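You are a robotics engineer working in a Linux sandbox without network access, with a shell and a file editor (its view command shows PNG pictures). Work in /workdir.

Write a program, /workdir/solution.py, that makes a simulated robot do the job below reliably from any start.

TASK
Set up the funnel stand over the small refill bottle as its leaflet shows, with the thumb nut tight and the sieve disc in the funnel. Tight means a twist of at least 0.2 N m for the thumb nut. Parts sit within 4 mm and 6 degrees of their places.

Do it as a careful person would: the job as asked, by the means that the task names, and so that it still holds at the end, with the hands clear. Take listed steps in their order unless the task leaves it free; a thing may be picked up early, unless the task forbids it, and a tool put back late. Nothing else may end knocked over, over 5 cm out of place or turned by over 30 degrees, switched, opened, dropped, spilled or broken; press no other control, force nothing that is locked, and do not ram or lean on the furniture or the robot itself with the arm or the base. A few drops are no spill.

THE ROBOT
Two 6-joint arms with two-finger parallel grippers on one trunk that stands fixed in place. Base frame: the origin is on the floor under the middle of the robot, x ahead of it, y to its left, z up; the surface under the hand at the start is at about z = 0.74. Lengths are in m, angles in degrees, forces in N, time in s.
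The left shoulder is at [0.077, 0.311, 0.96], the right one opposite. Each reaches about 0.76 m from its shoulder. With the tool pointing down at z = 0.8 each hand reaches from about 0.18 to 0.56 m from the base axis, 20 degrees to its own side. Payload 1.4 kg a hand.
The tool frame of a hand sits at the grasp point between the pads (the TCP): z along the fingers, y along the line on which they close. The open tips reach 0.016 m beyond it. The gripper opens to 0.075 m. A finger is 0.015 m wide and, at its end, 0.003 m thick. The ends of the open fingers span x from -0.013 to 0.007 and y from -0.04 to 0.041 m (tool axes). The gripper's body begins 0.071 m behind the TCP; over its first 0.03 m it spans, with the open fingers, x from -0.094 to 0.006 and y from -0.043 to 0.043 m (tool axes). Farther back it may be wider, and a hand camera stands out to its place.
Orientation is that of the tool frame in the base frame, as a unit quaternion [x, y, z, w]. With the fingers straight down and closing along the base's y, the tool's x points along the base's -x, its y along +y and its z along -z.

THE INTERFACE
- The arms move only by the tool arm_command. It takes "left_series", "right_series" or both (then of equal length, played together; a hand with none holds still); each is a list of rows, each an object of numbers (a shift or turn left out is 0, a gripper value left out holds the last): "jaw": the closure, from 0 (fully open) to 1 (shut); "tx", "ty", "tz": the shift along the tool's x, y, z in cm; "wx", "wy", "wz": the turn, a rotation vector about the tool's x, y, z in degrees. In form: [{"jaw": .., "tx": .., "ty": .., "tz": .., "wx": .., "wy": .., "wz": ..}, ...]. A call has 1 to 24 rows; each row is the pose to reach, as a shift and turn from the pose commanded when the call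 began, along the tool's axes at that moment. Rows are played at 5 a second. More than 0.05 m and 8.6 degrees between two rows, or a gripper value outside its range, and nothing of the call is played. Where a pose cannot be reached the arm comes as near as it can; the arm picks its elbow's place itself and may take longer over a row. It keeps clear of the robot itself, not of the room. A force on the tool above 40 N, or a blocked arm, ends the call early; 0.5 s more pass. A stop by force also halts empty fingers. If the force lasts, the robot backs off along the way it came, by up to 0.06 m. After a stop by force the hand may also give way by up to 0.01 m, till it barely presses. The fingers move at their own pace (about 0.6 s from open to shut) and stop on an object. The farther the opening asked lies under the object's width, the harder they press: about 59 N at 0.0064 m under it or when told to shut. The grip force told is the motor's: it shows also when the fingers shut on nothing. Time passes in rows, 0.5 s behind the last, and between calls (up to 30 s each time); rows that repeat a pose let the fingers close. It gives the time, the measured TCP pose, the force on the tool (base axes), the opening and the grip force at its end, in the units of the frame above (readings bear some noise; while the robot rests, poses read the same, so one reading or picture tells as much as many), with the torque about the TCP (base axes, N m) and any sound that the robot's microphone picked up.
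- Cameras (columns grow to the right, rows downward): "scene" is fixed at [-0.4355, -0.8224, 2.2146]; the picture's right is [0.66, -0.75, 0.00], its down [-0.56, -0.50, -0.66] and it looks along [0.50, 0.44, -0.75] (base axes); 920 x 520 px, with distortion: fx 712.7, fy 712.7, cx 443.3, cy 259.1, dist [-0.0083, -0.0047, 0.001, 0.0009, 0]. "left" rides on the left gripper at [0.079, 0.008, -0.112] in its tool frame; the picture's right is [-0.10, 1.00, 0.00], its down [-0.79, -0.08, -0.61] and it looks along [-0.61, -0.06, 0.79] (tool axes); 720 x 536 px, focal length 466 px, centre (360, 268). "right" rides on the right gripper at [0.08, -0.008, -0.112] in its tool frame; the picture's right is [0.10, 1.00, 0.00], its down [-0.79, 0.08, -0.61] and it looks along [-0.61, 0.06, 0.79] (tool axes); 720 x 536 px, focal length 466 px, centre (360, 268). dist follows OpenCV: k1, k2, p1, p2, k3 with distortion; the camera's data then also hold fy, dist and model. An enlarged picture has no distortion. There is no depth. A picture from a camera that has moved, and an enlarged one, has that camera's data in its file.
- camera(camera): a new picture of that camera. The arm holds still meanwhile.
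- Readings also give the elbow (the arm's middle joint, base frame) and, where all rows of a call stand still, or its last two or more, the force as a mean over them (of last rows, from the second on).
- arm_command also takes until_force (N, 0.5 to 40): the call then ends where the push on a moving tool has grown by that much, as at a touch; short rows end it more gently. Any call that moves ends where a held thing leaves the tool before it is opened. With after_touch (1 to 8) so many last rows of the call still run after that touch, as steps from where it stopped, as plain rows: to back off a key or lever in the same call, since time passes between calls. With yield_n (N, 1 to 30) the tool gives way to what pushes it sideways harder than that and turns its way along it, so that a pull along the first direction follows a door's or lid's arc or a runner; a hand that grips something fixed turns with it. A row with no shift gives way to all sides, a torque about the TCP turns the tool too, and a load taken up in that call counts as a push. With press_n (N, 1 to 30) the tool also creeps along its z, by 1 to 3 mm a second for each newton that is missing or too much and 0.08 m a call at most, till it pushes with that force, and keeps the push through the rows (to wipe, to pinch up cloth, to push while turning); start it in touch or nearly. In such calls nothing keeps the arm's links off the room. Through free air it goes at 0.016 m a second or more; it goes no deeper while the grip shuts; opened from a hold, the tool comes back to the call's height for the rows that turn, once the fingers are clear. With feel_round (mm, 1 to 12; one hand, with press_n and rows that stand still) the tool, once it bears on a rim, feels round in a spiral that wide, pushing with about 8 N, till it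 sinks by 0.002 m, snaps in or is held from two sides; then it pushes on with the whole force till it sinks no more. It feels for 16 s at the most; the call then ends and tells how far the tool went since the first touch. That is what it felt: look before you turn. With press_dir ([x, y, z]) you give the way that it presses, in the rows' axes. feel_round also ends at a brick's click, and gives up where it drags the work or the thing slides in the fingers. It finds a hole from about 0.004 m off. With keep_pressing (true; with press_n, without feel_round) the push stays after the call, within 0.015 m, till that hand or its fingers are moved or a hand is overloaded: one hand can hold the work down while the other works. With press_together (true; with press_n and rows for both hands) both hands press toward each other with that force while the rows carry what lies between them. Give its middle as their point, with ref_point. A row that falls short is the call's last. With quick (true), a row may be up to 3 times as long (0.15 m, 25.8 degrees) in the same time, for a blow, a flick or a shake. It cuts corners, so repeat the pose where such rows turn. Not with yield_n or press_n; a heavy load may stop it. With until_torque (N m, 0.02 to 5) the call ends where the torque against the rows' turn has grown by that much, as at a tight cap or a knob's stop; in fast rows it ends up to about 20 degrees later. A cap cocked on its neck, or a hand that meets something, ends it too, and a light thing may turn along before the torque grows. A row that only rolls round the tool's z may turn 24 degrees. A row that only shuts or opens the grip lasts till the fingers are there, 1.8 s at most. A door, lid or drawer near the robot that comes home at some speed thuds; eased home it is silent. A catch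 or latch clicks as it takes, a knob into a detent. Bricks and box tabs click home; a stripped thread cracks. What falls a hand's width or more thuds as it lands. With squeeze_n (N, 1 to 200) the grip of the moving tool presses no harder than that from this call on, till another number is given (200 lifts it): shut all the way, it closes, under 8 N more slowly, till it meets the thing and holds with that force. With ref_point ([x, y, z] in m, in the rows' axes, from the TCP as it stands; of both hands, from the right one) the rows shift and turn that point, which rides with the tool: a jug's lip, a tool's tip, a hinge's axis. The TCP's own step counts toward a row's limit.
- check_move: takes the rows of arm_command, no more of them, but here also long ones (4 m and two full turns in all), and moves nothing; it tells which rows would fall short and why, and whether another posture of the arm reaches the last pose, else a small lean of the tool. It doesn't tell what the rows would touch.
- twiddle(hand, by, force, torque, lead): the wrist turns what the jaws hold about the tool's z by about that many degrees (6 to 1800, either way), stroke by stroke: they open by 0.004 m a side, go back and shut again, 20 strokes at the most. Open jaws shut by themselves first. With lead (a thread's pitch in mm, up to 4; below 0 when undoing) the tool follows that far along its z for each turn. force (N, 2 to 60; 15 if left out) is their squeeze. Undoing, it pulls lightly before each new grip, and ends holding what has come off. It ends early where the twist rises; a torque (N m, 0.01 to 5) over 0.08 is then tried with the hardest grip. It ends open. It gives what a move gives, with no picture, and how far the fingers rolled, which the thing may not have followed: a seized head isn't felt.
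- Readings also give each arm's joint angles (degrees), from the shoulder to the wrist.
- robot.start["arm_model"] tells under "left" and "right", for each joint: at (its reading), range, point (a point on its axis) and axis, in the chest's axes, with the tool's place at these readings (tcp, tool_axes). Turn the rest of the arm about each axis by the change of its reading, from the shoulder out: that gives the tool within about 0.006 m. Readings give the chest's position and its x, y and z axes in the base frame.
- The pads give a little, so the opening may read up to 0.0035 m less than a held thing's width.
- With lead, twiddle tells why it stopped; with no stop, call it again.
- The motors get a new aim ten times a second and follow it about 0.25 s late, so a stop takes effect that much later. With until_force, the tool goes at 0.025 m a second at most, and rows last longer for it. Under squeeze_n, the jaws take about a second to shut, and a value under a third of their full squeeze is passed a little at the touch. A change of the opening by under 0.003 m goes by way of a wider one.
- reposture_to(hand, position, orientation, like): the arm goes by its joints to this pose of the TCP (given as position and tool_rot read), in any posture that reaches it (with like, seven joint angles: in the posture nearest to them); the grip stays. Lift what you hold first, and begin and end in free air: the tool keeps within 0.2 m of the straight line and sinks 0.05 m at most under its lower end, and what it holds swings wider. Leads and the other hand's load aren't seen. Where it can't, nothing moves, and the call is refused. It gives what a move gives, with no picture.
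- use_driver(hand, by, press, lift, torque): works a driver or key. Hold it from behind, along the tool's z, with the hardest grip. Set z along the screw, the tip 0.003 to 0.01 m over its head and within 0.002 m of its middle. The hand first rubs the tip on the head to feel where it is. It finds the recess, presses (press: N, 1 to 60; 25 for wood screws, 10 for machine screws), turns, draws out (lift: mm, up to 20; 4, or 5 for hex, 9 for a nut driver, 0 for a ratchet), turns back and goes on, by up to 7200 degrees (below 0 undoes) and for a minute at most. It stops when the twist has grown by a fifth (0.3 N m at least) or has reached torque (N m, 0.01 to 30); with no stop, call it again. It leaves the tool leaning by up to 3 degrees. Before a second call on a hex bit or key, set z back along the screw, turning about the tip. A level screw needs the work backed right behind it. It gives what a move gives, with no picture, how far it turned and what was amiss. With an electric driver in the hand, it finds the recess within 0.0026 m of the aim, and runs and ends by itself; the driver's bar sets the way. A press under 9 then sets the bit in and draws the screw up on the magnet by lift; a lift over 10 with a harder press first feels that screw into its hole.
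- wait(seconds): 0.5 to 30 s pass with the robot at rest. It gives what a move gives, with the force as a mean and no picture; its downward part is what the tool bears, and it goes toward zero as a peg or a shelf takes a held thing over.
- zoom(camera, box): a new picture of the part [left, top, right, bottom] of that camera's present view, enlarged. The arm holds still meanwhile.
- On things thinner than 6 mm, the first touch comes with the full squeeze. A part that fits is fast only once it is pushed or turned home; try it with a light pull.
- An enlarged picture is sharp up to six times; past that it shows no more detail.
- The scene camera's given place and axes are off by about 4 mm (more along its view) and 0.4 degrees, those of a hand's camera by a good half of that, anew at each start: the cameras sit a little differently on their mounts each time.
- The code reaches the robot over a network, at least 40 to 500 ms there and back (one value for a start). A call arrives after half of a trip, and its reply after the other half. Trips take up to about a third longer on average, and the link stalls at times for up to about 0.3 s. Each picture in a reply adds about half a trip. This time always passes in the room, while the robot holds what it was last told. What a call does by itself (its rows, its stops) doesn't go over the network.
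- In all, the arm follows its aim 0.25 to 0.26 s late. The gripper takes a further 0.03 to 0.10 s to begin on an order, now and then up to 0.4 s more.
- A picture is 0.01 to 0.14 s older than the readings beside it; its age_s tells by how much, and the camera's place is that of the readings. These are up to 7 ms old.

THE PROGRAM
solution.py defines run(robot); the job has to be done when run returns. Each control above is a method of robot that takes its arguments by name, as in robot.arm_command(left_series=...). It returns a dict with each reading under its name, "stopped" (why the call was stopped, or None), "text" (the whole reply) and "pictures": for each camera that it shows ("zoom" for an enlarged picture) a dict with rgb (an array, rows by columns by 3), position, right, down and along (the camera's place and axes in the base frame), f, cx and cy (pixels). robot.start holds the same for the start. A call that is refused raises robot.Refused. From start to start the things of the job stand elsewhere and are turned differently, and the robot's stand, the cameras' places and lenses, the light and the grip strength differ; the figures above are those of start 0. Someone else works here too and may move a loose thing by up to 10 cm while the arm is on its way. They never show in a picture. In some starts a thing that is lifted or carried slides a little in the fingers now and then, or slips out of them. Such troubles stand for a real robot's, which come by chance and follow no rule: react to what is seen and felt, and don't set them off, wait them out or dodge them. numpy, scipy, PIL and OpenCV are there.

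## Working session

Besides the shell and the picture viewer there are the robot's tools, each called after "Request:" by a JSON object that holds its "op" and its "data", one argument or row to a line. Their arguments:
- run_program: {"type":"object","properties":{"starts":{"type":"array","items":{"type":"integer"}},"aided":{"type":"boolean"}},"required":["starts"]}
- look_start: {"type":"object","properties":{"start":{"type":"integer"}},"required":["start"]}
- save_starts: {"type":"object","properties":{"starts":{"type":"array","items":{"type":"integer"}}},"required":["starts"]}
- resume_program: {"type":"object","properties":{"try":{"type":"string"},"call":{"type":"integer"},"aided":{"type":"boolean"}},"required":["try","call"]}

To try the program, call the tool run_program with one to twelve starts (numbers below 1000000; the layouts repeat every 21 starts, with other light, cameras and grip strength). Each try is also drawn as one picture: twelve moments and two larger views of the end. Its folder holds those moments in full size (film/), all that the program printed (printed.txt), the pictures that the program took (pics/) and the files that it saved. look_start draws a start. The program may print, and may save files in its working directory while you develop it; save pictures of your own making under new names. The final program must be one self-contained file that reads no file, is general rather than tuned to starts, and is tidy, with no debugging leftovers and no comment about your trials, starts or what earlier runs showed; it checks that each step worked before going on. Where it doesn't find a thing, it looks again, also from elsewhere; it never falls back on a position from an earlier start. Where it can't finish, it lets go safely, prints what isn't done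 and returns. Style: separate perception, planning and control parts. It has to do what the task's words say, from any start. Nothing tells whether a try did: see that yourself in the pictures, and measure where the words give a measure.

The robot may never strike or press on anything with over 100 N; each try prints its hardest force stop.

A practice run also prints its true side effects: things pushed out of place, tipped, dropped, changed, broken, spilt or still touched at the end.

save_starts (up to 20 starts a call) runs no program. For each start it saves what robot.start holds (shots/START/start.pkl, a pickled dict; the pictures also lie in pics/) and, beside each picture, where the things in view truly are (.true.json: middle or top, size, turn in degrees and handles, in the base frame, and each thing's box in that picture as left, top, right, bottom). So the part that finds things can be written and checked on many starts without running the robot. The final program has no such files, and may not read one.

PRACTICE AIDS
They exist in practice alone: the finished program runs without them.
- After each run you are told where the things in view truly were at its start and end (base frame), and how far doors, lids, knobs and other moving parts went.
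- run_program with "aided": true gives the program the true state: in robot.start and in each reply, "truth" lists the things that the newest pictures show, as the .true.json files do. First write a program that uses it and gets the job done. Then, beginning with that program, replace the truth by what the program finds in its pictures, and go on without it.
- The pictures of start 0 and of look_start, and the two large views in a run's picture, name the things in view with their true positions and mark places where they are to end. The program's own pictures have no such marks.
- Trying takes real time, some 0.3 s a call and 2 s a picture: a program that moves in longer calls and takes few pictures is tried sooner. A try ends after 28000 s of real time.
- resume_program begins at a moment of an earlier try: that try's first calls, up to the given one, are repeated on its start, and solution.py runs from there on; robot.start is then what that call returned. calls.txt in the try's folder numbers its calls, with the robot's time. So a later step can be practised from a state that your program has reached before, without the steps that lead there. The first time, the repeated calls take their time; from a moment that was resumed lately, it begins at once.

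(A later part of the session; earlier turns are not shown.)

```bash
cd /workdir; cat dev/src/30_vision.py dev/src/32_finding.py dev/src/35_rig.py
```

```text
# ======================================================================================
# Perception: pictures, and fitting shapes to their edges
# ======================================================================================

def camera_frame(picture):
    axes = np.c_[picture["right"], picture["down"], picture["along"]]
    return pose(picture["position"], Rotation.from_matrix(axes).as_matrix())


class View:
    """A picture with the best guess of where it was taken, and of what is in the way in it."""

    def __init__(self, camera, picture):
        self.camera = camera
        self.told = self.frame = camera_frame(picture)
        self.focal = np.array([picture["f"], picture.get("fy", picture["f"])])
        self.centre = np.array([picture["cx"], picture["cy"]]) - 0.5
        self.rgb = np.asarray(picture["rgb"], np.uint8)
        if picture.get("dist") is not None:
            lens = np.r_[np.c_[np.diag(self.focal), self.centre], [Z]]
            self.rgb = cv2.undistort(self.rgb, lens, np.array(picture["dist"], float))
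        self.soft = cv2.GaussianBlur(self.rgb.astype(np.float32) + 12, (0, 0), 0.8)
        self.size = np.array(self.rgb.shape[1::-1])
        self.hands, self.screens, self.table_colour = [], [], None

    @property
    def eye(self):
        return self.frame[:3, 3]

    def pixels(self, points):
        local = (np.asarray(points) - self.eye) @ self.frame[:3, :3]
        return local[..., :2] / np.maximum(local[..., 2:], 1e-4) * self.focal + self.centre

    def scale(self, point):
        """Pixels per metre at a point."""
        return self.focal[0] / max(0.03, (point - self.eye) @ self.frame[:3, 2])

    def at_height(self, pixels, height):
        flat = (np.asarray(pixels, float) - self.centre) / self.focal
        rays = np.concatenate([flat, np.ones_like(flat[..., :1])], -1) @ self.frame[:3, :3].T
        return self.eye + rays * ((height - self.eye[2]) / np.minimum(rays[..., 2:], -1e-6))

    def shows(self, points, screens=()):
        pixels = self.pixels(points)
        shown = ((pixels > 3) & (pixels < self.size - 4)).all(1)
        for shape, frame in [*self.screens, *screens]:
            back = inv(frame)
            shown[shown] = ~shape.hides(carry(back, self.eye), carry(back, points[shown]))
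        return shown


class Outline:
    """Where a shape's edges are expected in a view."""

    def __init__(self, shape, frame, view, screens, spacing=7):
        step = max(spacing / view.scale(carry(frame, shape.middle)), 1.0 * MM)
        points, along, weights = shape.contour(carry(inv(frame), view.eye), step)
        points, along = carry(frame, points), along @ frame[:3, :3].T
        shown = view.shows(points, screens)
        self.view, self.points, self.weights = view, points[shown], weights[shown]
        self.share = self.weights.sum() / max(weights.sum(), 1e-9)
        self.pixels = view.pixels(self.points)
        self.tangents = unit(view.pixels(self.points + along[shown] * 1e-4) - self.pixels)
        self.normals = self.tangents @ [[0, 1], [-1, 0]]
        local = (self.points - view.eye) @ view.frame[:3, :3]
        across = self.normals * view.focal / local[:, 2:]
        push = np.c_[across, -dot(across, local[:, :2]) / local[:, 2]] @ view.frame[:3, :3].T
        self.slopes = np.c_[push, np.cross(self.points - frame[:3, 3], push)]

    def edges_near(self, reach):
        """For each point and whole offset across the outline: place and strength of the next edge."""
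        steps = np.arange(-reach - 2, reach + 3)[:, None]
        strip = sum(sample(self.view.soft, (self.pixels + side * self.tangents)[:, None] + steps * self.normals[:, None])
                    for side in (-2, 0, 2))
        slope = (strip[:, 2:] - strip[:, :-2]) / 2
        steep, plain = norm(slope, axis=2), contrast(slope / strip[:, 1:-1])[:, 1:-1]
        before, here, after = steep[:, :-2], steep[:, 1:-1], steep[:, 2:]
        peak = (here >= before) & (here > after) & (plain > 0.006)
        peak &= here > 0.3 * cv2.dilate(here, np.ones((1, 7), np.uint8))
        offsets = np.arange(-reach, reach + 1)
        place = offsets + np.clip(0.5 * (before - after) / np.minimum(before - 2 * here + after, -1e-9), -0.5, 0.5)
        strength = peak * plain ** 2 / (plain ** 2 + 0.018 ** 2)
        best = (strength[:, None] / (1 + (offsets[:, None] - offsets) ** 2 / 6)).argmax(2)
        return np.take_along_axis(place, best, 1), np.take_along_axis(strength, best, 1)

    def best_shift(self, reach):
        """The shift in pixels that lays the outline on most edges, and how well it lies there."""
        coarse = max(1, reach // 12)
        low = np.maximum(self.pixels.min(0) - reach - 4 * coarse, 0).astype(int)
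        high = (self.pixels.max(0) + reach + 4 * coarse).astype(int)
        patch = cv2.GaussianBlur(np.log(self.view.soft[low[1]:high[1], low[0]:high[0]]), (0, 0), 0.5 * coarse)
        patch = patch[::coarse, ::coarse]
        steps = np.arange(-(reach // coarse), reach // coarse + 1)
        shifts = np.stack(np.meshgrid(steps, steps), -1).reshape(-1, 2)
        places = (self.pixels - low)[:, None] / coarse + shifts
        dx, dy = (sample(cv2.Sobel(patch, cv2.CV_32F, i, 1 - i, scale=1 / 8), places) for i in (1, 0))
        nx, ny = self.normals.T.astype(np.float32)[:, :, None, None]
        across, along = contrast(dx * nx + dy * ny), contrast(dx * ny - dy * nx)
        support = self.weights @ (np.maximum(across - 1.5 * along, 0) / (across + 0.04)) / self.weights.sum()
        return shifts[support.argmax()] * coarse, support.max()


def sample(image, places):
    return cv2.remap(image, places.astype(np.float32), None, cv2.INTER_LINEAR, borderMode=cv2.BORDER_REPLICATE)


def contrast(slope):
    """The size of a relative change of colour; hue counts more than brightness."""
    grey = slope.mean(-1, keepdims=True)
    return np.sqrt(grey[..., 0] ** 2 + 3 * ((slope - grey) ** 2).sum(-1))


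@dataclass
class Fit:
    frame: np.ndarray
    information: np.ndarray
    score: float = 0.0      # share of the outline in sight that lies on edges
    share: float = 0.0      # share of the outline that is in sight
    length: float = 0.0     # how many points of it are in sight

    @property
    def evidence(self):
        """How much the fit speaks for its pose; below 0, it speaks against it."""
        return self.length * (self.score - 0.45)


def slide(shape, frame, view, prior, screens, distance):
    """Shift a pose so that its outline falls on the best edges within a distance."""
    outline = Outline(shape, frame, view, screens, 10)
    if len(outline.weights) < 8:
        return frame, 0.0
    shift, support = outline.best_shift(int(distance * view.scale(carry(frame, shape.middle))) + 2)
    weighted = outline.slopes.T * outline.weights / outline.weights.sum() * 10
    return nudged(frame, np.linalg.solve(weighted @ outline.slopes + prior, weighted @ outline.normals @ shift)), support


def refine(shape, frame, guess, views, prior, screens, span, tries):
    """One round of fitting, from many starts within span of frame at once."""
    outlines = [outline for outline in (Outline(shape, frame, view, screens) for view in views) if len(outline.weights)]
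    if not outlines:
        return Fit(frame, np.zeros((6, 6)))
    reach = int(np.clip(max(span * o.view.scale(o.points.mean(0)) for o in outlines), 3, 30)) + 2
    place, strength = map(np.concatenate, zip(*(o.edges_near(reach) for o in outlines)))
    slopes, weights = np.vstack([o.slopes for o in outlines]), np.concatenate([o.weights for o in outlines])
    pull, rows = gap(guess, frame), np.arange(len(weights))
    spread = np.linalg.cholesky(inv(slopes.T @ slopes / len(rows) / (0.3 * reach) ** 2 + prior))
    changes = np.random.default_rng(0).normal(size=(tries, 6)) @ spread.T
    changes[0] = 0
    products = (slopes[:, :, None] * slopes[:, None]).reshape(-1, 36)
    for tolerance in (4, 3, 2.5, 2, 1.5, 1.2, 1.2):
        moved = changes @ slopes.T
        column = np.clip(np.round(moved).astype(int) + reach, 0, 2 * reach)
        found, firm = place[rows, column], weights * strength[rows, column]
        trust = firm / (1 + ((found - moved) / tolerance) ** 2) ** 2 / 4
        information = (trust @ products).reshape(-1, 6, 6)
        changes = np.linalg.solve(information + prior, ((trust * found) @ slopes + prior @ pull)[..., None])[..., 0]
    scores = dot(firm, np.exp(-0.5 * (found - changes @ slopes.T) ** 2)) / weights.sum()
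    best = (scores - 0.004 * dot((changes - pull) @ prior, changes - pull)).argmax()
    return Fit(nudged(frame, changes[best]), information[best], scores[best], max(o.share for o in outlines), weights.sum())


def fit(shape, guess, views, prior, screens=(), search=0.0, spans=(0.008, 0.004)):
    """The pose near guess at which a shape's edges lie best on those of the views."""
    frame = slide(shape, guess, views[0], prior, screens, search)[0] if search else guess
    for span in spans:
        frame = refine(shape, frame, guess, views, prior, screens, span, 100).frame
    return refine(shape, frame, guess, views, prior, screens, 0.001, 1)


def trust(part, view, found):
    """What a fit tells, allowing for flaws of the shape; distance along the line of sight is least sure."""
    sight = carry(found.frame, part.shape.middle) - view.eye
    across = unit(np.cross(view.frame[:3, 1], sight))
    axes = np.c_[across, np.cross(unit(sight), across), unit(sight)]
    flaw = 0.25 * MM / part.girth
    information = loosened(found.information, belief([0.2, 0.2, flaw * norm(sight) / MM], flaw / DEG, axes))
    if not part.order:
        axis = np.r_[0, 0, 0, found.frame[:3, 2]]
        information = loosened(information, 1e12 * (np.eye(6) - np.outer(axis, axis)) + np.eye(6))
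    return information


def astray(view, frame):
    """How well a view's own place is known, as it matters to a thing at this pose."""
    return belief(8 * norm(frame[:3, 3] - view.eye) * (2 if view.camera == "scene" else 1), 0.5)


def discord(part, guess, prior, sightings):
    """How badly a guess agrees with sightings, which are pairs of pose and information."""
    misses = [(gap(part.nearest(frame, guess), guess), information) for frame, information in sightings]
    return sum(miss @ loosened(information, prior) @ miss for miss, information in misses) / max(1, len(misses))


def fused(part, guess, prior, sightings):
    """The pose that agrees best with a guess and sightings, and its information. A guess that is far off counts less."""
    total = prior / (1 + (discord(part, guess, prior, sightings) / 20) ** 2) + sum(weight for _, weight in sightings)
    pull = sum((weight @ gap(part.nearest(frame, guess), guess) for frame, weight in sightings), np.zeros(6))
    return nudged(guess, np.linalg.solve(total, pull)), total


def agreeing(part, guess, prior, sightings):
    """The sightings without those that contradict the rest; a fit may have caught on the wrong edges."""
    def cost(chosen):
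        frame = fused(part, guess, prior, chosen)[0]
        misses = [(gap(part.nearest(seen, frame), frame), weight) for seen, weight in [*chosen, (guess, prior)]]
        return sum(miss @ weight @ miss for miss, weight in misses) + 25 * (len(sightings) - len(chosen))

    return min((chosen for count in range(len(sightings) + 1) for chosen in itertools.combinations(sightings, count)), key=cost)


# ======================================================================================
# Perception: finding things on the table by colour and form
# ======================================================================================

def table_grid(step, far=0.74):
    x, y = np.meshgrid(np.arange(0.17, far, step), np.arange(-0.68, 0.5, step))
    return np.dstack([x, y, np.full(x.shape, TABLE)])


WORK_AREA = table_grid(0.04).reshape(-1, 3)
ON_TABLE = belief([10, 10, 3], [1, 1, 8])


def table_colour(view, screens):
    """The logarithm of the table's colour; None if the view shows too little of it."""
    points = table_grid(0.012, 0.64).reshape(-1, 3)
    points = points[view.shows(points, screens)]
    if len(points) < 60:
        return None
    colours = np.log(sample(view.soft, view.pixels(points)[None])[0])
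    return np.median(colours[colours.sum(1) >= np.median(colours.sum(1))], 0)


def colour_map(view, colour, points, screens):
    """Which points of a grid show a colour. The table is the reference, so the light does not matter."""
    if view.table_colour is None:
        return np.zeros(points.shape[:2], np.float32)
    red, green, blue = np.moveaxis(np.log(sample(view.soft, view.pixels(points))) - view.table_colour, -1, 0)
    mask = cv2.inRange(np.dstack([red - green, blue - green, (red + green + blue) / 3]), *zip(*colour)) > 0
    mask[mask] = view.shows(points[mask], screens)
    return mask.astype(np.float32)


def shadow(shape, frame, eye, centre, step, half):
    """The part of a level grid around centre that a shape covers, as seen from eye."""
    rays = shape.facing(carry(inv(frame), eye))[0] @ frame[:3, :3].T
    corners = (eye - centre + rays * (centre[2] - eye[2]) / rays[..., 2:])[..., :2] / step + half
    image = np.zeros((2 * half + 1, 2 * half + 1), np.uint8)
    for quad in (corners * 16).astype(np.int32):
        cv2.fillConvexPoly(image, quad, 1, shift=4)
    return image.astype(np.float32)


def suspects(part, view, screens):
    """Resting poses at which a view has the part's colour in the part's form, each with its likeness."""
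    patch = part.patch or part.shape
    step = patch.radius / 16
    rise = carry(part.lying(part.rests[0], np.pi)[0], patch.middle)[2] - TABLE
    grid = table_grid(step, 0.9 if part is LEAFLET else 0.76) + rise * Z
    mask = colour_map(view, part.colour, grid, screens)
    blobs = cv2.GaussianBlur(mask, (0, 0), 7) - cv2.GaussianBlur(mask, (0, 0), 14)
    peaks = np.argwhere((blobs == cv2.dilate(blobs, np.ones((21, 21)))) & (blobs > 0.04))
    mask, found = np.pad(mask, 38), []
    for row, column in sorted(peaks, key=lambda peak: -blobs[tuple(peak)])[:5]:
        window, centre = mask[row:row + 77, column:column + 77], grid[row, column]
        for rest in part.rests:
            frames = shifted(part.lying(rest, 10 * DEG), centre * [1, 1, 0])
            matches = np.array([cv2.matchTemplate(window, shadow(patch, frame, view.eye, centre, step, 24),
                                                  cv2.TM_CCOEFF_NORMED) for frame in frames])
            for _ in range(min(2, len(frames))):
                i, y, x = np.unravel_index(matches.argmax(), matches.shape)
                found.append((matches[i, y, x], shifted(frames[i], np.array([x - 14, y - 14, 0]) * step)))
                matches[np.arange(i - 6, i + 7) % len(frames)] = -1
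    return [(likeness, frame) for likeness, frame in found if likeness > 0.4]


def has_colour(part, frame, view, screens):
    """Whether a view shows the part's colour where the part would be."""
    patch, eye = part.patch or part.shape, carry(inv(frame), view.eye)
    faces, normals = patch.facing(eye)
    if not len(faces):
        return True
    points, areas = carry(frame, eye + faces.mean(1)), -dot(normals, unit(faces.mean(1)))
    areas = areas * view.shows(points, screens)
    return colour_map(view, part.colour, points[None], screens)[0] @ areas >= 0.25 * areas.sum()


def usualness(part, frame):
    """1 for a pose that is tilted as the part's first way of resting is, and less for others."""
    return 1 if abs(angle_between(frame[:3, 2], Z) - abs(part.rests[0][0]) * DEG) < 20 * DEG else 0.85


def nearest_rest(part, frame):
    """The pose on the table that is most like this one."""
    tilt = angle_between(frame[:3, 2], Z)
    rest, height = min(part.rests, key=lambda rest: abs(abs(rest[0]) * DEG - tilt))
    righting = turn(unit(np.cross(Z, frame[:3, 2])) * (abs(rest) * DEG - tilt))
    return pose([*frame[:2, 3], TABLE + height * MM], righting @ frame[:3, :3])


def is_free(part, frame, others):
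    """Whether none of the other things is there."""
    middle = carry(frame, part.shape.middle)
    return all(Obstacle(thing.bulk, place).distance(middle) > 0 for thing, place in others.items())


def locate(part, views, others, guesses=(), prior=ON_TABLE):
    """Where a part is, on the table or at one of the guesses, going by all these views; None if they do not show it."""
    screens = [(thing.shape, frame) for thing, frame in others.items()]
    ranked = [(likeness * usualness(part, frame), frame, view) for view in views
              for likeness, frame in suspects(part, view, screens) if is_free(part, frame, others)]
    fits = [fit(part.shape, frame, [view], prior, screens, 0.008)
            for _, frame, view in sorted(ranked, key=lambda suspect: -suspect[0])[:5 + len(views)]]
    frames = []
    for found in sorted(fits, key=lambda found: -found.evidence):
        if found.score > 0.5 and not any(part.near(found.frame, frame, 12, 10) for frame in frames):
            frames.append(found.frame)
    best, most = None, 0
    for frame in [*frames[:3], *guesses]:
        fits = {view: fit(part.shape, frame, [view], prior, screens, 0.015, (0.005,)) for view in views
                if Outline(part.shape, frame, view, screens, 20).share > 0.25}
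        for view, found in fits.items():
            found.score *= 1 if has_colour(part, found.frame, view, screens) else 0.5
        evidence, length, share = np.reshape([(f.evidence, f.length, f.share) for f in fits.values()], (-1, 3)).sum(0)
        if evidence > 0.11 * length and share > 0.4 and evidence * usualness(part, frame) > most:
            most = evidence * usualness(part, frame)
            best = fused(part, frame, prior / 4, [(found.frame, loosened(trust(part, view, found), astray(view, frame)))
                                                  for view, found in fits.items() if found.score > 0.55])[0]
    return best


# ======================================================================================
# Perception: where the hands and cameras truly are
# ======================================================================================

def read_tool(reply, side):
    return pose(reply[side + "_position"], Rotation.from_quat(reply[side + "_tool_rot"]).as_matrix())


class Rig:
    """The errors of the readings, estimated from views of the stand's base from many sides.

    Each camera has 24 numbers: joint zeros, joint give under weight, the pose of the arm's foot
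    and that of the camera on its mount. The scene camera uses only the last six.
    """

    def __init__(self, start):
        views = {name: View(name, picture) for name, picture in start["pictures"].items()}
        self.mounts = {side: inv(read_tool(start, side)) @ views[side].told for side in SIDES}
        self.errors = {name: np.zeros(24) for name in views}
        spread = np.r_[np.array([0.7, 0.7, 0.7, 3.5, 3.5, 4.0, 0.01, 0.05, 0.12, 0.6, 1.0, 2.0]) * DEG,
                       np.array([10, 10, 6]) * MM, np.array([0.4, 0.7, 0.3]) * DEG, [2.5 * MM] * 3, [0.25 * DEG] * 3]
        self.priors = {name: np.diag(spread ** -2) for name in views}
        self.priors["scene"][18:, 18:] = belief([4, 4, 8], 0.4)
        self.guesses = {name: np.zeros(24) for name in views}
        self.base, self.sightings = None, []
        for side in SIDES:
            self.use_fingers(side, views[side], read_tool(start, side), start[side + "_grip_width"])

    def foot(self, side):
        return nudged(pose(shoulder(side)), self.errors[side][12:18]) @ pose(-shoulder(side))

    def joint_errors(self, side, joints):
        return self.errors[side][:6] + self.errors[side][6:12] * weight_torques(*chain(side, joints))

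    def true_tool(self, side, reading):
        joints = joints_for(side, reading)
        bent = chain(side, joints + self.joint_errors(side, joints))[2]
        return self.foot(side) @ bent @ inv(chain(side, joints)[2]) @ reading

    def joints(self, side, tool):
        """The joint readings at which the tool truly has this pose."""
        joints = joints_for(side, inv(self.foot(side)) @ tool)
        return joints - self.joint_errors(side, joints - self.errors[side][:6])

    def links(self, side, joints):
        """The true joint points, axes and tool pose at these readings."""
        points, axes, tool = chain(side, joints + self.joint_errors(side, joints))
        foot = self.foot(side)
        return carry(foot, points), axes @ foot[:3, :3].T, foot @ tool

    def lens(self, side):
        """The hand camera's pose in the tool's frame."""
        return self.mounts[side] @ nudged(pose(), self.errors[side][18:])

    def true_camera(self, name, told):
        if name == "scene":
            return told @ nudged(pose(), self.errors[name][18:])
        return self.true_tool(name, told @ inv(self.mounts[name])) @ self.lens(name)

    def slopes(self, name, told, point):
        """How a point that a camera sees moves with each of that camera's errors."""
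        camera = self.true_camera(name, told)
        slopes = np.zeros((6, 24))
        slopes[:3, 18:21] = camera[:3, :3]
        hinges = [(slice(21, 24), camera[:3, 3], camera[:3, :3].T)]
        if name != "scene":
            points, axes, tool = self.links(name, joints_for(name, told @ inv(self.mounts[name])))
            hinges += [(slice(0, 6), points, axes), (slice(15, 18), shoulder(name), np.eye(3))]
            slopes[:3, 12:15] = np.eye(3)
        for columns, centres, directions in hinges:
            slopes[:, columns] = np.c_[np.cross(directions, point - centres), directions].T
        if name != "scene":
            slopes[:, 6:12] = slopes[:, :6] * weight_torques(points, axes, tool)
        return slopes

    def use_fingers(self, side, view, tool, width):
        """Fix a camera's place on its hand from the fingers in its picture."""
        fingers = fit(finger_edges(width), tool, [view], belief(3, 0.3), search=0.006)
        lens = inv(fingers.frame) @ view.frame
        slopes = np.eye(6)
        slopes[:3, 3:] = np.cross(np.eye(3), -lens[:3, 3]).T
        slopes = both(fingers.frame[:3, :3]) @ slopes @ both(lens[:3, :3])
        seen = slopes.T @ loosened(fingers.information, belief(0.2, 0.1)) @ slopes
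        self.priors[side][18:, 18:] += seen
        change = gap(inv(self.mounts[side]) @ lens, pose())
        self.errors[side][18:] = self.guesses[side][18:] = np.linalg.solve(self.priors[side][18:, 18:], seen @ change)

    def use_base(self, view, found):
        """Add a fit of the base, and adjust the errors and the base's pose to all of them."""
        information = loosened(trust(BASE, view, found), belief(0.6, 0.15))
        to_camera = both(view.frame[:3, :3].T)
        self.sightings.append((view.camera, view.told, inv(view.frame) @ found.frame, to_camera @ information @ to_camera.T))
        if self.base is None:
            self.base = nearest_rest(BASE, found.frame)
        for robust in (False, True, True, True):
            self.adjust(robust)

    def adjust(self, robust):
        """One round of least squares; if robust, sightings that disagree count less."""
        columns = {name: np.arange(24) + 24 * i for i, name in enumerate(self.errors)}
        matrix, pull, on_table = np.eye(75), np.zeros(75), np.eye(6)[:, [0, 1, 5]]
        for name, prior in self.priors.items():
            matrix[np.ix_(columns[name], columns[name])] += prior
            pull[columns[name]] = prior @ (self.guesses[name] - self.errors[name])
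        for name, told, relative, information in self.sightings:
            camera = self.true_camera(name, told)
            miss = gap(self.base, camera @ relative)
            weight = both(camera[:3, :3]) @ information @ both(camera[:3, :3]).T
            weight = weight / (1 + robust * miss @ weight @ miss / 20)
            slopes = np.c_[self.slopes(name, told, (camera @ relative)[:3, 3]), -on_table]
            used = np.r_[columns[name], 72:75]
            matrix[np.ix_(used, used)] += slopes.T @ weight @ slopes
            pull[used] += slopes.T @ weight @ miss
        step = np.linalg.solve(matrix, pull)
        self.errors = {name: errors + step[columns[name]] for name, errors in self.errors.items()}
        self.base = nudged(self.base, on_table @ step[72:])
```

```bash
cd /workdir; cat dev/src/40_workplace.py dev/src/50_planning.py dev/src/52_looks.py
```

```text
# ======================================================================================
# Perception: what stands where
# ======================================================================================

ROUGHLY = belief(30, 6)
ANYHOW = belief(12, 10)


class Workplace:
    """What is known about the things, and the looks that keep it up to date. It moves nothing."""

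    def __init__(self, robot, rig, arms):
        self.robot, self.rig, self.arms = robot, rig, arms
        self.cameras = {name: View(name, picture) for name, picture in robot.start["pictures"].items()}
        self.loose, self.mounted, self.table_colours = {}, [], {}

    @property
    def things(self):
        """The pose of each thing that is known to be on the table or on the stand."""
        base = {} if self.rig.base is None else {BASE: self.rig.base}
        return {**base, **self.loose, **{part: self.berth(STAND_SEATS[part]).frame for part in self.mounted}}

    @property
    def missing(self):
        known = [*self.things, *(arm.load.part for arm in self.arms.values() if arm.load)]
        return [part for part in THINGS if part not in known]

    def berth(self, seat):
        root = self.loose[HOLDER] if seat.receiver is HOLDER else self.rig.base
        return Berth(root @ pose([seat.x * MM, 0, seat.z * MM]), seat)

    def berths(self, part, seats=(STAND_SEATS, HOLDER_SEATS)):
        """The part's seats, as far as what is to receive it is there."""
        ready = [BASE, *self.mounted] + [HOLDER] * (HOLDER in self.loose)
        return [self.berth(places[part]) for places in seats if part in places and places[part].receiver in ready]

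    def current(self, berths):
        """These berths as things stand now, for the base or the holder may have been moved."""
        return [self.berth(berth.seat) if berth.seat.receiver else berth for berth in berths
                if berth.seat.receiver in (None, *self.things)]

    def unmount(self, part, frame=None):
        """Count a part as loose again, by default just where it is."""
        self.loose[part] = self.things[part] if frame is None else frame
        self.mounted.remove(part)

    def whereabouts(self, part):
        """The berth that a loose part is in."""
        frame = self.loose[part]
        for berth in self.berths(part):
            offset = frame[:3, 3] - berth.frame[:3, 3]
            if norm(offset[:2]) < 0.02 and offset[2] > -0.01:
                return Berth(frame, replace(berth.seat, entry=max(0, berth.seat.entry - offset[2] / MM), stroke=0))
        return Berth(frame)

    def others(self, *but):
        return {part: frame for part, frame in self.things.items() if part not in but}

    def screens(self, *but):
        return [(part.shape, frame) for part, frame in self.others(*but).items()]

    def corrected(self, view):
        """Give a view the best known poses of its camera and of the hands."""
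        view.frame = self.rig.true_camera(view.camera, view.told)
        view.screens = []
        for side, reading, width in view.hands:
            joints = self.rig.links(side, joints_for(side, reading))[0]
            view.screens += [(hand_shape(width), self.rig.true_tool(side, reading))]
            view.screens += [limb_shape(joints[i], joints[i + 1]) for i in (1, 2, 3)]
        return view

    def picture(self, camera, picture):
        view = View(camera, picture)
        view.hands = [(arm.side, arm.reading, arm.width) for arm in self.arms.values()]
        colour = table_colour(self.corrected(view), self.screens())
        view.table_colour = self.table_colours[camera] = self.table_colours.get(camera) if colour is None else colour
        return view

    def view(self, camera):
        return self.picture(camera, self.robot.camera(camera=camera)["pictures"][camera])

    def zoom(self, camera, point, size):
        """An enlarged view of about size metres around a point; None if that is out of the picture."""
        whole = self.cameras[camera]
        whole.frame = (self.arms[camera].tool @ self.rig.lens(camera) if camera in SIDES
                       else self.rig.true_camera(camera, whole.told))
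        middle = whole.pixels(point)
        if (middle < 0).any() or (middle > whole.size).any():
            return None
        half = whole.size * np.clip(size * whole.scale(point) / whole.size[1], 1 / 6, 1) / 2
        middle = np.clip(middle, half, whole.size - half)
        box = np.r_[middle - half, middle + half].astype(int).tolist()
        return self.picture(camera, self.robot.zoom(camera=camera, box=box)["pictures"]["zoom"])

    def sight_base(self, view):
        """Correct the readings by a view of the base. Returns whether the view shows it well."""
        guesses = [] if self.rig.base is None else [self.rig.base]
        frame = locate(BASE, [self.corrected(view)], {}, guesses, ROUGHLY)
        if frame is None:
            return False
        found = fit(BASE.shape, frame, [view], belief(10, 2))
        if found.score < 0.57 or found.share < 0.6 or not all(BASE.near(frame, known, 90, 15) for known in guesses):
            return False
        self.rig.use_base(view, found)
        return True

    def find(self, part, views, prior=ON_TABLE, within=np.inf):
        """Look for a thing in views, at most so far from where it was. Returns whether they show it."""
        before = [self.loose[part]] if part in self.loose else []
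        frame = locate(part, views, self.others(part), [berth.frame for berth in self.berths(part)] + before, prior)
        if frame is None or any(norm(gap(frame, old)[:2]) > within for old in before):
            return False
        self.loose[part] = frame
        return True

    def find_receiver(self, part, views):
        """Look anew for the holder or the base, when a part that is to receive another is not where it was."""
        if part is HOLDER:
            if not self.find(HOLDER, views):
                del self.loose[HOLDER]
            return
        frame = locate(BASE, views, self.loose, [self.rig.base], ROUGHLY)
        if frame is not None and not BASE.near(frame, self.rig.base, 6, 2):
            self.rig.base = nearest_rest(BASE, frame)

    def audit(self, views):
        """Unmount the parts that the views show to be out of their places. Returns those that they show nowhere."""
        unseen = []
        for part in list(self.mounted):
            home, screens = self.things[part], self.screens(part)
            fits = [fit(part.shape, home, [view], belief(3, 2), screens, 0.008) for view in views]
            scores = [found.score for found in fits if found.share > 0.3]
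            if scores and max(scores) < 0.48:
                frame = locate(part, views, self.others(part), [home], ANYHOW)
                if frame is None:
                    unseen.append(part)
                elif not part.near(frame, home, 12, 12):
                    self.unmount(part, frame)
        return unseen

    def review(self, view, point, but):
        """Bring up to date what lies around a point, since anything may have been moved."""
        for part, frame in list(self.loose.items()):
            if part not in (LEAFLET, but) and norm(frame[:2, 3] - point[:2]) < 0.25:
                screens = self.screens(part)
                found = fit(part.shape, frame, [view], ON_TABLE, screens, 0.012)
                if found.score > 0.6 and found.share > 0.25 and has_colour(part, found.frame, view, screens):
                    continue
                if not self.find(part, [view], within=0.14) and found.share > 0.7 and found.score < 0.4:
                    del self.loose[part]

    def measure(self, part, view):
        """Improve a loose part's pose by a close view. Returns whether the view shows it about there."""
        screens = self.screens(part)
        fits = [fit(part.shape, self.loose[part], [view], prior, screens, 0.01) for prior in (ON_TABLE, ANYHOW)]
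        found = fits[int(fits[1].score > fits[0].score + 0.06)]
        if found.share < 0.2 or found.score < (0.52 if has_colour(part, found.frame, view, screens) else 0.67):
            return False
        sightings = [(found.frame, trust(part, view, found))]
        supports = [(berth.frame, belief([3, 3, 2], [1.5, 1.5, 5])) for berth in self.berths(part)]
        supports += [(nearest_rest(part, found.frame), belief([20, 20, 2], [0.7, 0.7, 20])), (found.frame, ANYHOW)]
        support = next(pair for pair in supports if discord(part, *pair, sightings) < 30)
        self.loose[part] = fused(part, *support, sightings)[0]
        return True

    def examine(self, part, view):
        """Measure a loose part wherever a close view shows it; if it does not, the part is forgotten."""
        if part in self.loose and self.measure(part, view):
            return
        if part in HOLDER_SEATS:
            self.find(HOLDER, [view])
        if not (self.find(part, [view]) and self.measure(part, view)):
            self.loose.pop(part, None)

    def check_load(self, arm):
        """Measure with a hand's own camera how its part sits in the fingers, where it may have slid or swung."""
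        view, part, axes = self.view(arm.side), arm.load.part, arm.tool[:3, :3]
        pads = carry(arm.tool, arm.load.grip.depth * MM * Z)

        def best_of(guesses):
            best = None
            for guess in guesses:
                found = fit(part.shape, guess, [view], belief([5, 1, 5], [1.5, 5, 1.5], axes), self.screens(), 0.015)
                if best is None or found.evidence > best[1].evidence + 0.06 * found.length:
                    best = guess, found
            return best

        top = carry(arm.held, part.shape.faces.reshape(-1, 3))[:, 2].max()
        guess, found = best_of(shifted(arm.held, -slide * Z) for slide in np.arange(0, max(top - pads[2], MM), 0.012))
        if found.score < 0.68:
            guess, found = best_of(pivoted(guess, pads, axes[:, 1] * swing * DEG) for swing in (0, 10, -10, 20, -20, 32, -32))
        if found.score > 0.52:
            frame = fused(part, guess, belief([3, 0.7, 3], [1, 2.5, 1], axes), [(found.frame, trust(part, view, found))])[0]
            arm.load.frame = inv(arm.tool) @ frame
        return view

    def gauge(self, part, expected, receiver, views, prior=belief(4, 2)):
        """Where a part is in relation to the one that receives it, and the largest uncertainty of its place.

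        Both are fitted in the same views, so that the cameras' errors cancel.
        """
        home, sightings = self.things[receiver], []
        for view in filter(None, views):
            reach = 0.016 if view.camera == "scene" else 0.008
            anchor = fit(receiver.shape, home, [view], belief(4, 0.5),
                         self.screens(receiver, part) + [(part.shape, expected)], reach)
            drift = receiver.nearest(anchor.frame, home) @ inv(home)
            screens = [(shape, drift @ frame) for shape, frame in self.screens(part)]
            found = fit(part.shape, drift @ expected, [view], prior, screens, 0.008)
            if min(anchor.score, found.score) > 0.48 and min(anchor.share, found.share) > 0.1:
                anchored = seen_at(trust(receiver, view, anchor), home[:3, 3] - expected[:3, 3]) + belief(4, 0.5)
                sightings.append((inv(drift) @ found.frame, loosened(trust(part, view, found), anchored)))
        sightings = agreeing(part, expected, prior, sightings)
        frame, information = fused(part, expected, prior, sightings)
        return frame, np.sqrt(np.linalg.eigvalsh(inv(information)[:3, :3]).max()) if sightings else np.inf


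# ======================================================================================
# Planning: free space and routes
# ======================================================================================

def rod(start, end, radius_mm):
    return Obstacle([drum(radius_mm, -radius_mm, norm(end - start) / MM + radius_mm)], along(start, end))


SURROUNDINGS = [
    Obstacle([brick(2000, 2000, 0, TABLE / MM)]),
    Obstacle([brick(130, 440, 790, 860, 30), drum(90, 0, 790), drum(60, 860, 1600, -40)]),
    *(Obstacle([drum(75, 860, 1020)], pose(shoulder(side) * [1, 1, 0])) for side in SIDES),
    Obstacle([brick(2000, 500, 0, 2000)], pose([0, 1.08, 0])),
    Obstacle([brick(2000, 500, 0, 2000)], pose([0, -1.26, 0])),
]
# Where the tallest things may stand, for as long as they have not been found.
UNEXPLORED = [Obstacle([brick(1000, 1000, 0, 945, 1170), brick(500, 1000, 0, 1010, 1060)])]
RESTING_JOINTS = {side: np.array([25 * sign, -12, 98, 72, 0, 0]) * DEG for side, sign in SIDES.items()}


def hand_balls(width):
    """Balls that cover the hand: centre, radius, and the gap that is comfortable around each."""
    balls = []
    for z, back, thick in ((16, -6, 3), (8, -11, 3.5), (-2, -18, 5), (-16, -27, 7), (-33, -45, 15), (-48, -94, 30)):
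        xs = np.linspace(back, 7, 2 + (7 - back) // 22)
        for x, y, sign in itertools.product(xs, (0, thick) if thick > 4 else (thick,), (1, -1)):
            balls.append([x, sign * (width / MM / 2 + y), z, 0, 1 + (16 - z) / 10])
    balls += [[x, y, -75, 17, 10] for x in (-80, -56, -32, -8) for y in (-36, -12, 12, 36)]
    balls += [[-44, 0, z, 38, 15] for z in (-110, -145, -180)]
    balls += [[86, 0, -124, 21, 12], [50, 0, -125, 13, 12], [15, 0, -125, 13, 12]]
    return np.array(balls) * MM


def part_balls(part):
    """Points on the surface of a part, in the form of hand_balls."""
    points = []
    for x, bottom, top, half_x, half_y, corner in part.bulk:
        rim = np.array([[1, 1], [1, 0], [1, -1], [0, -1], [-1, -1], [-1, 0], [-1, 1], [0, 1]], float)
        rim = (unit(rim) if corner else rim) * [half_x, half_y] + [x, 0]
        points += [[*xy, z, 0, 3] for xy in rim for z in np.linspace(bottom, top, 2 + int(top - bottom) // 40)]
    return np.array(points) * MM


def effort(joints, others):
    """About how far the arm sweeps between postures, in metres."""
    return norm((joints - others) * [0.45, 0.45, 0.35, 0.2, 0.2, 0.12], axis=-1)


class Space:
    """The room that one arm has, with its fingers this far open and perhaps a part in them."""

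    def __init__(self, rig, side, obstacles, width=OPEN, load=None):
        self.rig, self.side, self.obstacles = rig, side, obstacles
        balls = hand_balls(width)
        if load:
            held = part_balls(load.part)
            balls = np.vstack([balls, np.c_[carry(load.frame, held[:, :3]), held[:, 3:]]])
        self.centres = balls[:, :3]
        self.radii = np.r_[balls[:, 3], 0.048, np.full(9, 0.045)]
        self.comfort = np.r_[balls[:, 4], np.full(10, 0.02)]

    def gaps(self, joints):
        """The distance of each ball of the arm from the nearest obstacle."""
        points, axes, tool = self.rig.links(self.side, joints)
        shares = np.linspace(0, 1, 7)[:, None]
        arm = [points[..., 4:5, :] + 0.07 * axes[..., 4:5, :], (points[..., 3:4, :] + points[..., 4:5, :]) / 2,
               points[..., 2:3, :] * shares + points[..., 3:4, :] * (1 - shares),
               0.75 * points[..., 2:3, :] + 0.25 * points[..., 1:2, :]]
        centres = np.concatenate([carry(tool, self.centres), *arm], -2)
        return np.min([obstacle.distance(centres) for obstacle in self.obstacles], 0) - self.radii

    def strain(self, tools):
        """How tight each pose is for joints and room: 0 is easy, infinite is not possible."""
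        joints = self.rig.joints(self.side, tools).reshape(-1, 6)
        margin, strain = joint_margin(joints), np.full(len(joints), np.inf)
        able = margin > 1.5 * DEG
        if able.any():
            room = (self.gaps(joints[able]) / self.comfort).min(-1)
            strain[able] = np.where(room > 0, 3 * np.maximum(1 - room, 0) ** 2, np.inf)
            strain[able] += 2 * np.maximum(1 - margin[able] / (18 * DEG), 0) ** 2
            strain[able] += np.clip((STEADY_ELBOW - joints[able, 2]) / (10 * DEG), 0, 1.4) ** 2
        return strain.reshape(tools.shape[:-2])

    def route(self, start, goal, wanted=0.025):
        """Tool poses that lead from start to goal, well clear of everything; None if there are none."""
        rng = np.random.default_rng(0)
        stops = [start, goal] + [shifted(end, height * Z - inward * unit((end[:3, 3] - shoulder(self.side)) * [1, 1, 0]))
                                 for end in (start, goal)
                                 for height, inward in ((0.04, 0), (0.09, 0.01), (0.16, 0.04), (0.07, 0.07), (0.25, 0.08))]
        for _ in range(24):
            between = nudged(start, gap(goal, start) * rng.uniform())
            between[:3, 3] = [*(between[:2, 3] + rng.normal([-0.05, 0], 0.08)), rng.uniform(0.9, 1.2)]
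            stops.append(between)
        stops = np.array(stops)
        joints = self.rig.joints(self.side, stops)
        if joint_margin(joints[1]) < 0:
            return None
        near_ends = self.gaps(joints[:2]) - 0.002

        def clear(postures):
            travel = norm(self.rig.links(self.side, postures)[2][:, None, :3, 3] - stops[:2, :3, 3], axis=-1)
            needed = np.minimum(wanted, (near_ends.min(-1) + 0.25 * travel).min(-1))
            return self.gaps(postures).min(-1) > needed

        usable = clear(joints) & (joint_margin(joints) > 3 * DEG)
        lengths = effort(joints[:, None], joints)
        between = [i for i in np.flatnonzero(usable) if i > 1]
        options = [(0, *via, 1) for count in range(3) for via in itertools.permutations(between, count)]
        options.sort(key=lambda way: lengths[way[:-1], way[1:]].sum() + 0.05 * len(way))
        legs = {}
        for way in options:
            for a, b in zip(way, way[1:]):
                if (a, b) not in legs:
                    postures = np.linspace(joints[a], joints[b], 2 + int(lengths[a, b] / 0.02))[1:]
                    legs[a, b] = postures if clear(postures).all() else None
                if legs[a, b] is None:
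                    break
            else:
                postures = np.vstack([np.vstack([legs[leg], legs[leg][-1]]) for leg in zip(way, way[1:])])
                return self.rig.links(self.side, postures)[2]
        return None


HAND_BULK = [brick(10, 42, -15, 16, -3), brick(30, 55, -45, -15, -22), brick(52, 70, -90, -45, -44),
             drum(34, -205, -90, -44), brick(60, 20, -142, -108, 42)]


def arm_obstacles(rig, side, tool):
    points, axes, _ = rig.links(side, rig.joints(side, tool))
    return [Obstacle(HAND_BULK, tool, 0.01), rod(points[1], points[2], 55), rod(points[2], points[3], 55),
            rod(points[3], points[4], 50), rod(points[4], points[4] + 0.06 * axes[4], 55)]


def obstacles_in(place, *but):
    return SURROUNDINGS + [Obstacle(part.bulk, frame) for part, frame in place.others(*but).items()]


# ======================================================================================
# Planning: places to look from
# ======================================================================================

LOOKING_TURNS = np.array([tool_turn(yaw * DEG, lean * DEG) @ turn(roll * DEG * X)
                          for yaw in range(-180, 180, 20) for lean in (-40, -20, 0, 20, 40, 60) for roll in (-25, 0, 25)])


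def vantages(space, targets, distances):
    """Reachable tool poses that have one of the targets in the clear part of the picture, and their strain."""
    lens = space.rig.lens(space.side)
    offsets = lens[:3, 3] + np.multiply.outer(distances, lens[:3, :3] @ unit(Z - 0.29 * Y))
    places = np.reshape(targets, (-1, 1, 1, 3)) - np.einsum("rij,dj->dri", LOOKING_TURNS, offsets)
    tools = pose(places, LOOKING_TURNS).reshape(-1, 4, 4)
    strain = space.strain(tools)
    return tools[strain < 2], strain[strain < 2]


def coverage(lenses, points):
    """How well each of many hand cameras would show each point: 0 to 1."""
    x, y, z = np.moveaxis(carry(inv(lenses), points), -1, 0)
    sight = lenses[:, None, :3, 3] - points
    distance = norm(sight, axis=-1)
    inside = (abs(x) < 0.68 * z) & (y > -0.5 * z) & (y < -0.06 * z)
    return inside * np.minimum(1, sight[..., 2] / distance / 0.7) * np.minimum(1, 0.5 / distance)


def in_sight(eyes, target, obstacles, spare=0.05):
    """Whether the lines from the eyes to the target are free, but for the last stretch."""
    lengths = norm(eyes - target, axis=-1)[:, None, None]
    points = target + unit(eyes - target)[:, None] * (spare + (lengths - spare) * np.linspace(0, 1, 24)[:, None])
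    return np.min([obstacle.distance(points) for obstacle in obstacles], 0).min(-1) > 0.008


def searching_looks(spaces, focus, count, rng):
    """Hands and tool poses that between them show the whole table, and first what is around the focus, if any."""
    sides, postures, tools, strains, shown = [], [], [], [], []
    for space in spaces:
        targets = [[x, y * SIDES[space.side], TABLE] for x in (0.3, 0.5) for y in (0, 0.2, 0.42)]
        poses, strain = vantages(space, targets + ([] if focus is None else [[*focus[:2], TABLE]]), [0.36, 0.46])
        sides += [space.side] * len(poses)
        postures.extend(space.rig.joints(space.side, poses))
        shown.extend(coverage(poses @ space.rig.lens(space.side), WORK_AREA))
        tools.extend(poses)
        strains.extend(strain)
    sides, postures, shown, costs = np.array(sides), np.array(postures), np.array(shown), 10 * np.array(strains)
    costs += rng.uniform(0, 10, len(costs))
    wanted = np.ones(len(WORK_AREA))
    if focus is not None:
        wanted = 0.3 + 4 * np.exp(-(norm(WORK_AREA[:, :2] - focus[:2], axis=1) / 0.2) ** 2)
    looks = []
    for _ in range(min(count, len(tools))):
        best = (shown @ wanted - costs).argmax()
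        looks.append((str(sides[best]), tools[best]))
        wanted = wanted * (1 - 0.95 * shown[best]) ** 2
        costs = costs + 100 * (sides == sides[best]) * (effort(postures, postures[best]) < 0.15)
    return looks


def circling_looks(space, point, count):
    """Tool poses that look down on a point with the joints in ways that are as unlike as can be."""
    tools, strain = vantages(space, [point], [0.28, 0.36, 0.44])
    tools = tools[(coverage(tools @ space.rig.lens(space.side), point[None])[:, 0] > 0.85) & (strain < 1)]
    postures, looks = space.rig.joints(space.side, tools), []
    novelty = 9 - effort(postures, RESTING_JOINTS[space.side])
    for _ in range(min(count, len(tools))):
        looks.append(tools[novelty.argmax()])
        novelty = np.minimum(novelty, norm((postures - postures[novelty.argmax()]) * [2, 1, 1, 1, 1, 0.6], axis=1))
    return looks


def watching_looks(space, tool, point, partner, blockers):
    """Tool poses, the best first, that see a point across the line of sight of the partner hand, and keep off it."""
    rig, side = space.rig, space.side
    room = Space(rig, side, space.obstacles + [Obstacle([drum(130, -60, 150)], pose(partner[:3, 3]))])
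    tools, strain = vantages(room, [point], [0.3, 0.38, 0.46, 0.54, 0.62])
    sights = (tools @ rig.lens(side))[:, :3, 3] - point
    across = np.sin(angle_between(sights, (partner @ rig.lens(other(side)))[:3, 3] - point))
    costs = strain + 4 * (1 - across) + 4 * (unit(sights)[:, 2] - 0.45) ** 2 + norm(sights, axis=1)
    costs += 0.5 * effort(rig.joints(side, tools), rig.joints(side, tool))
    free = in_sight(sights + point, point, blockers + [Obstacle(HAND_BULK, partner)])
    return tools[free][costs[free].argsort()]
```

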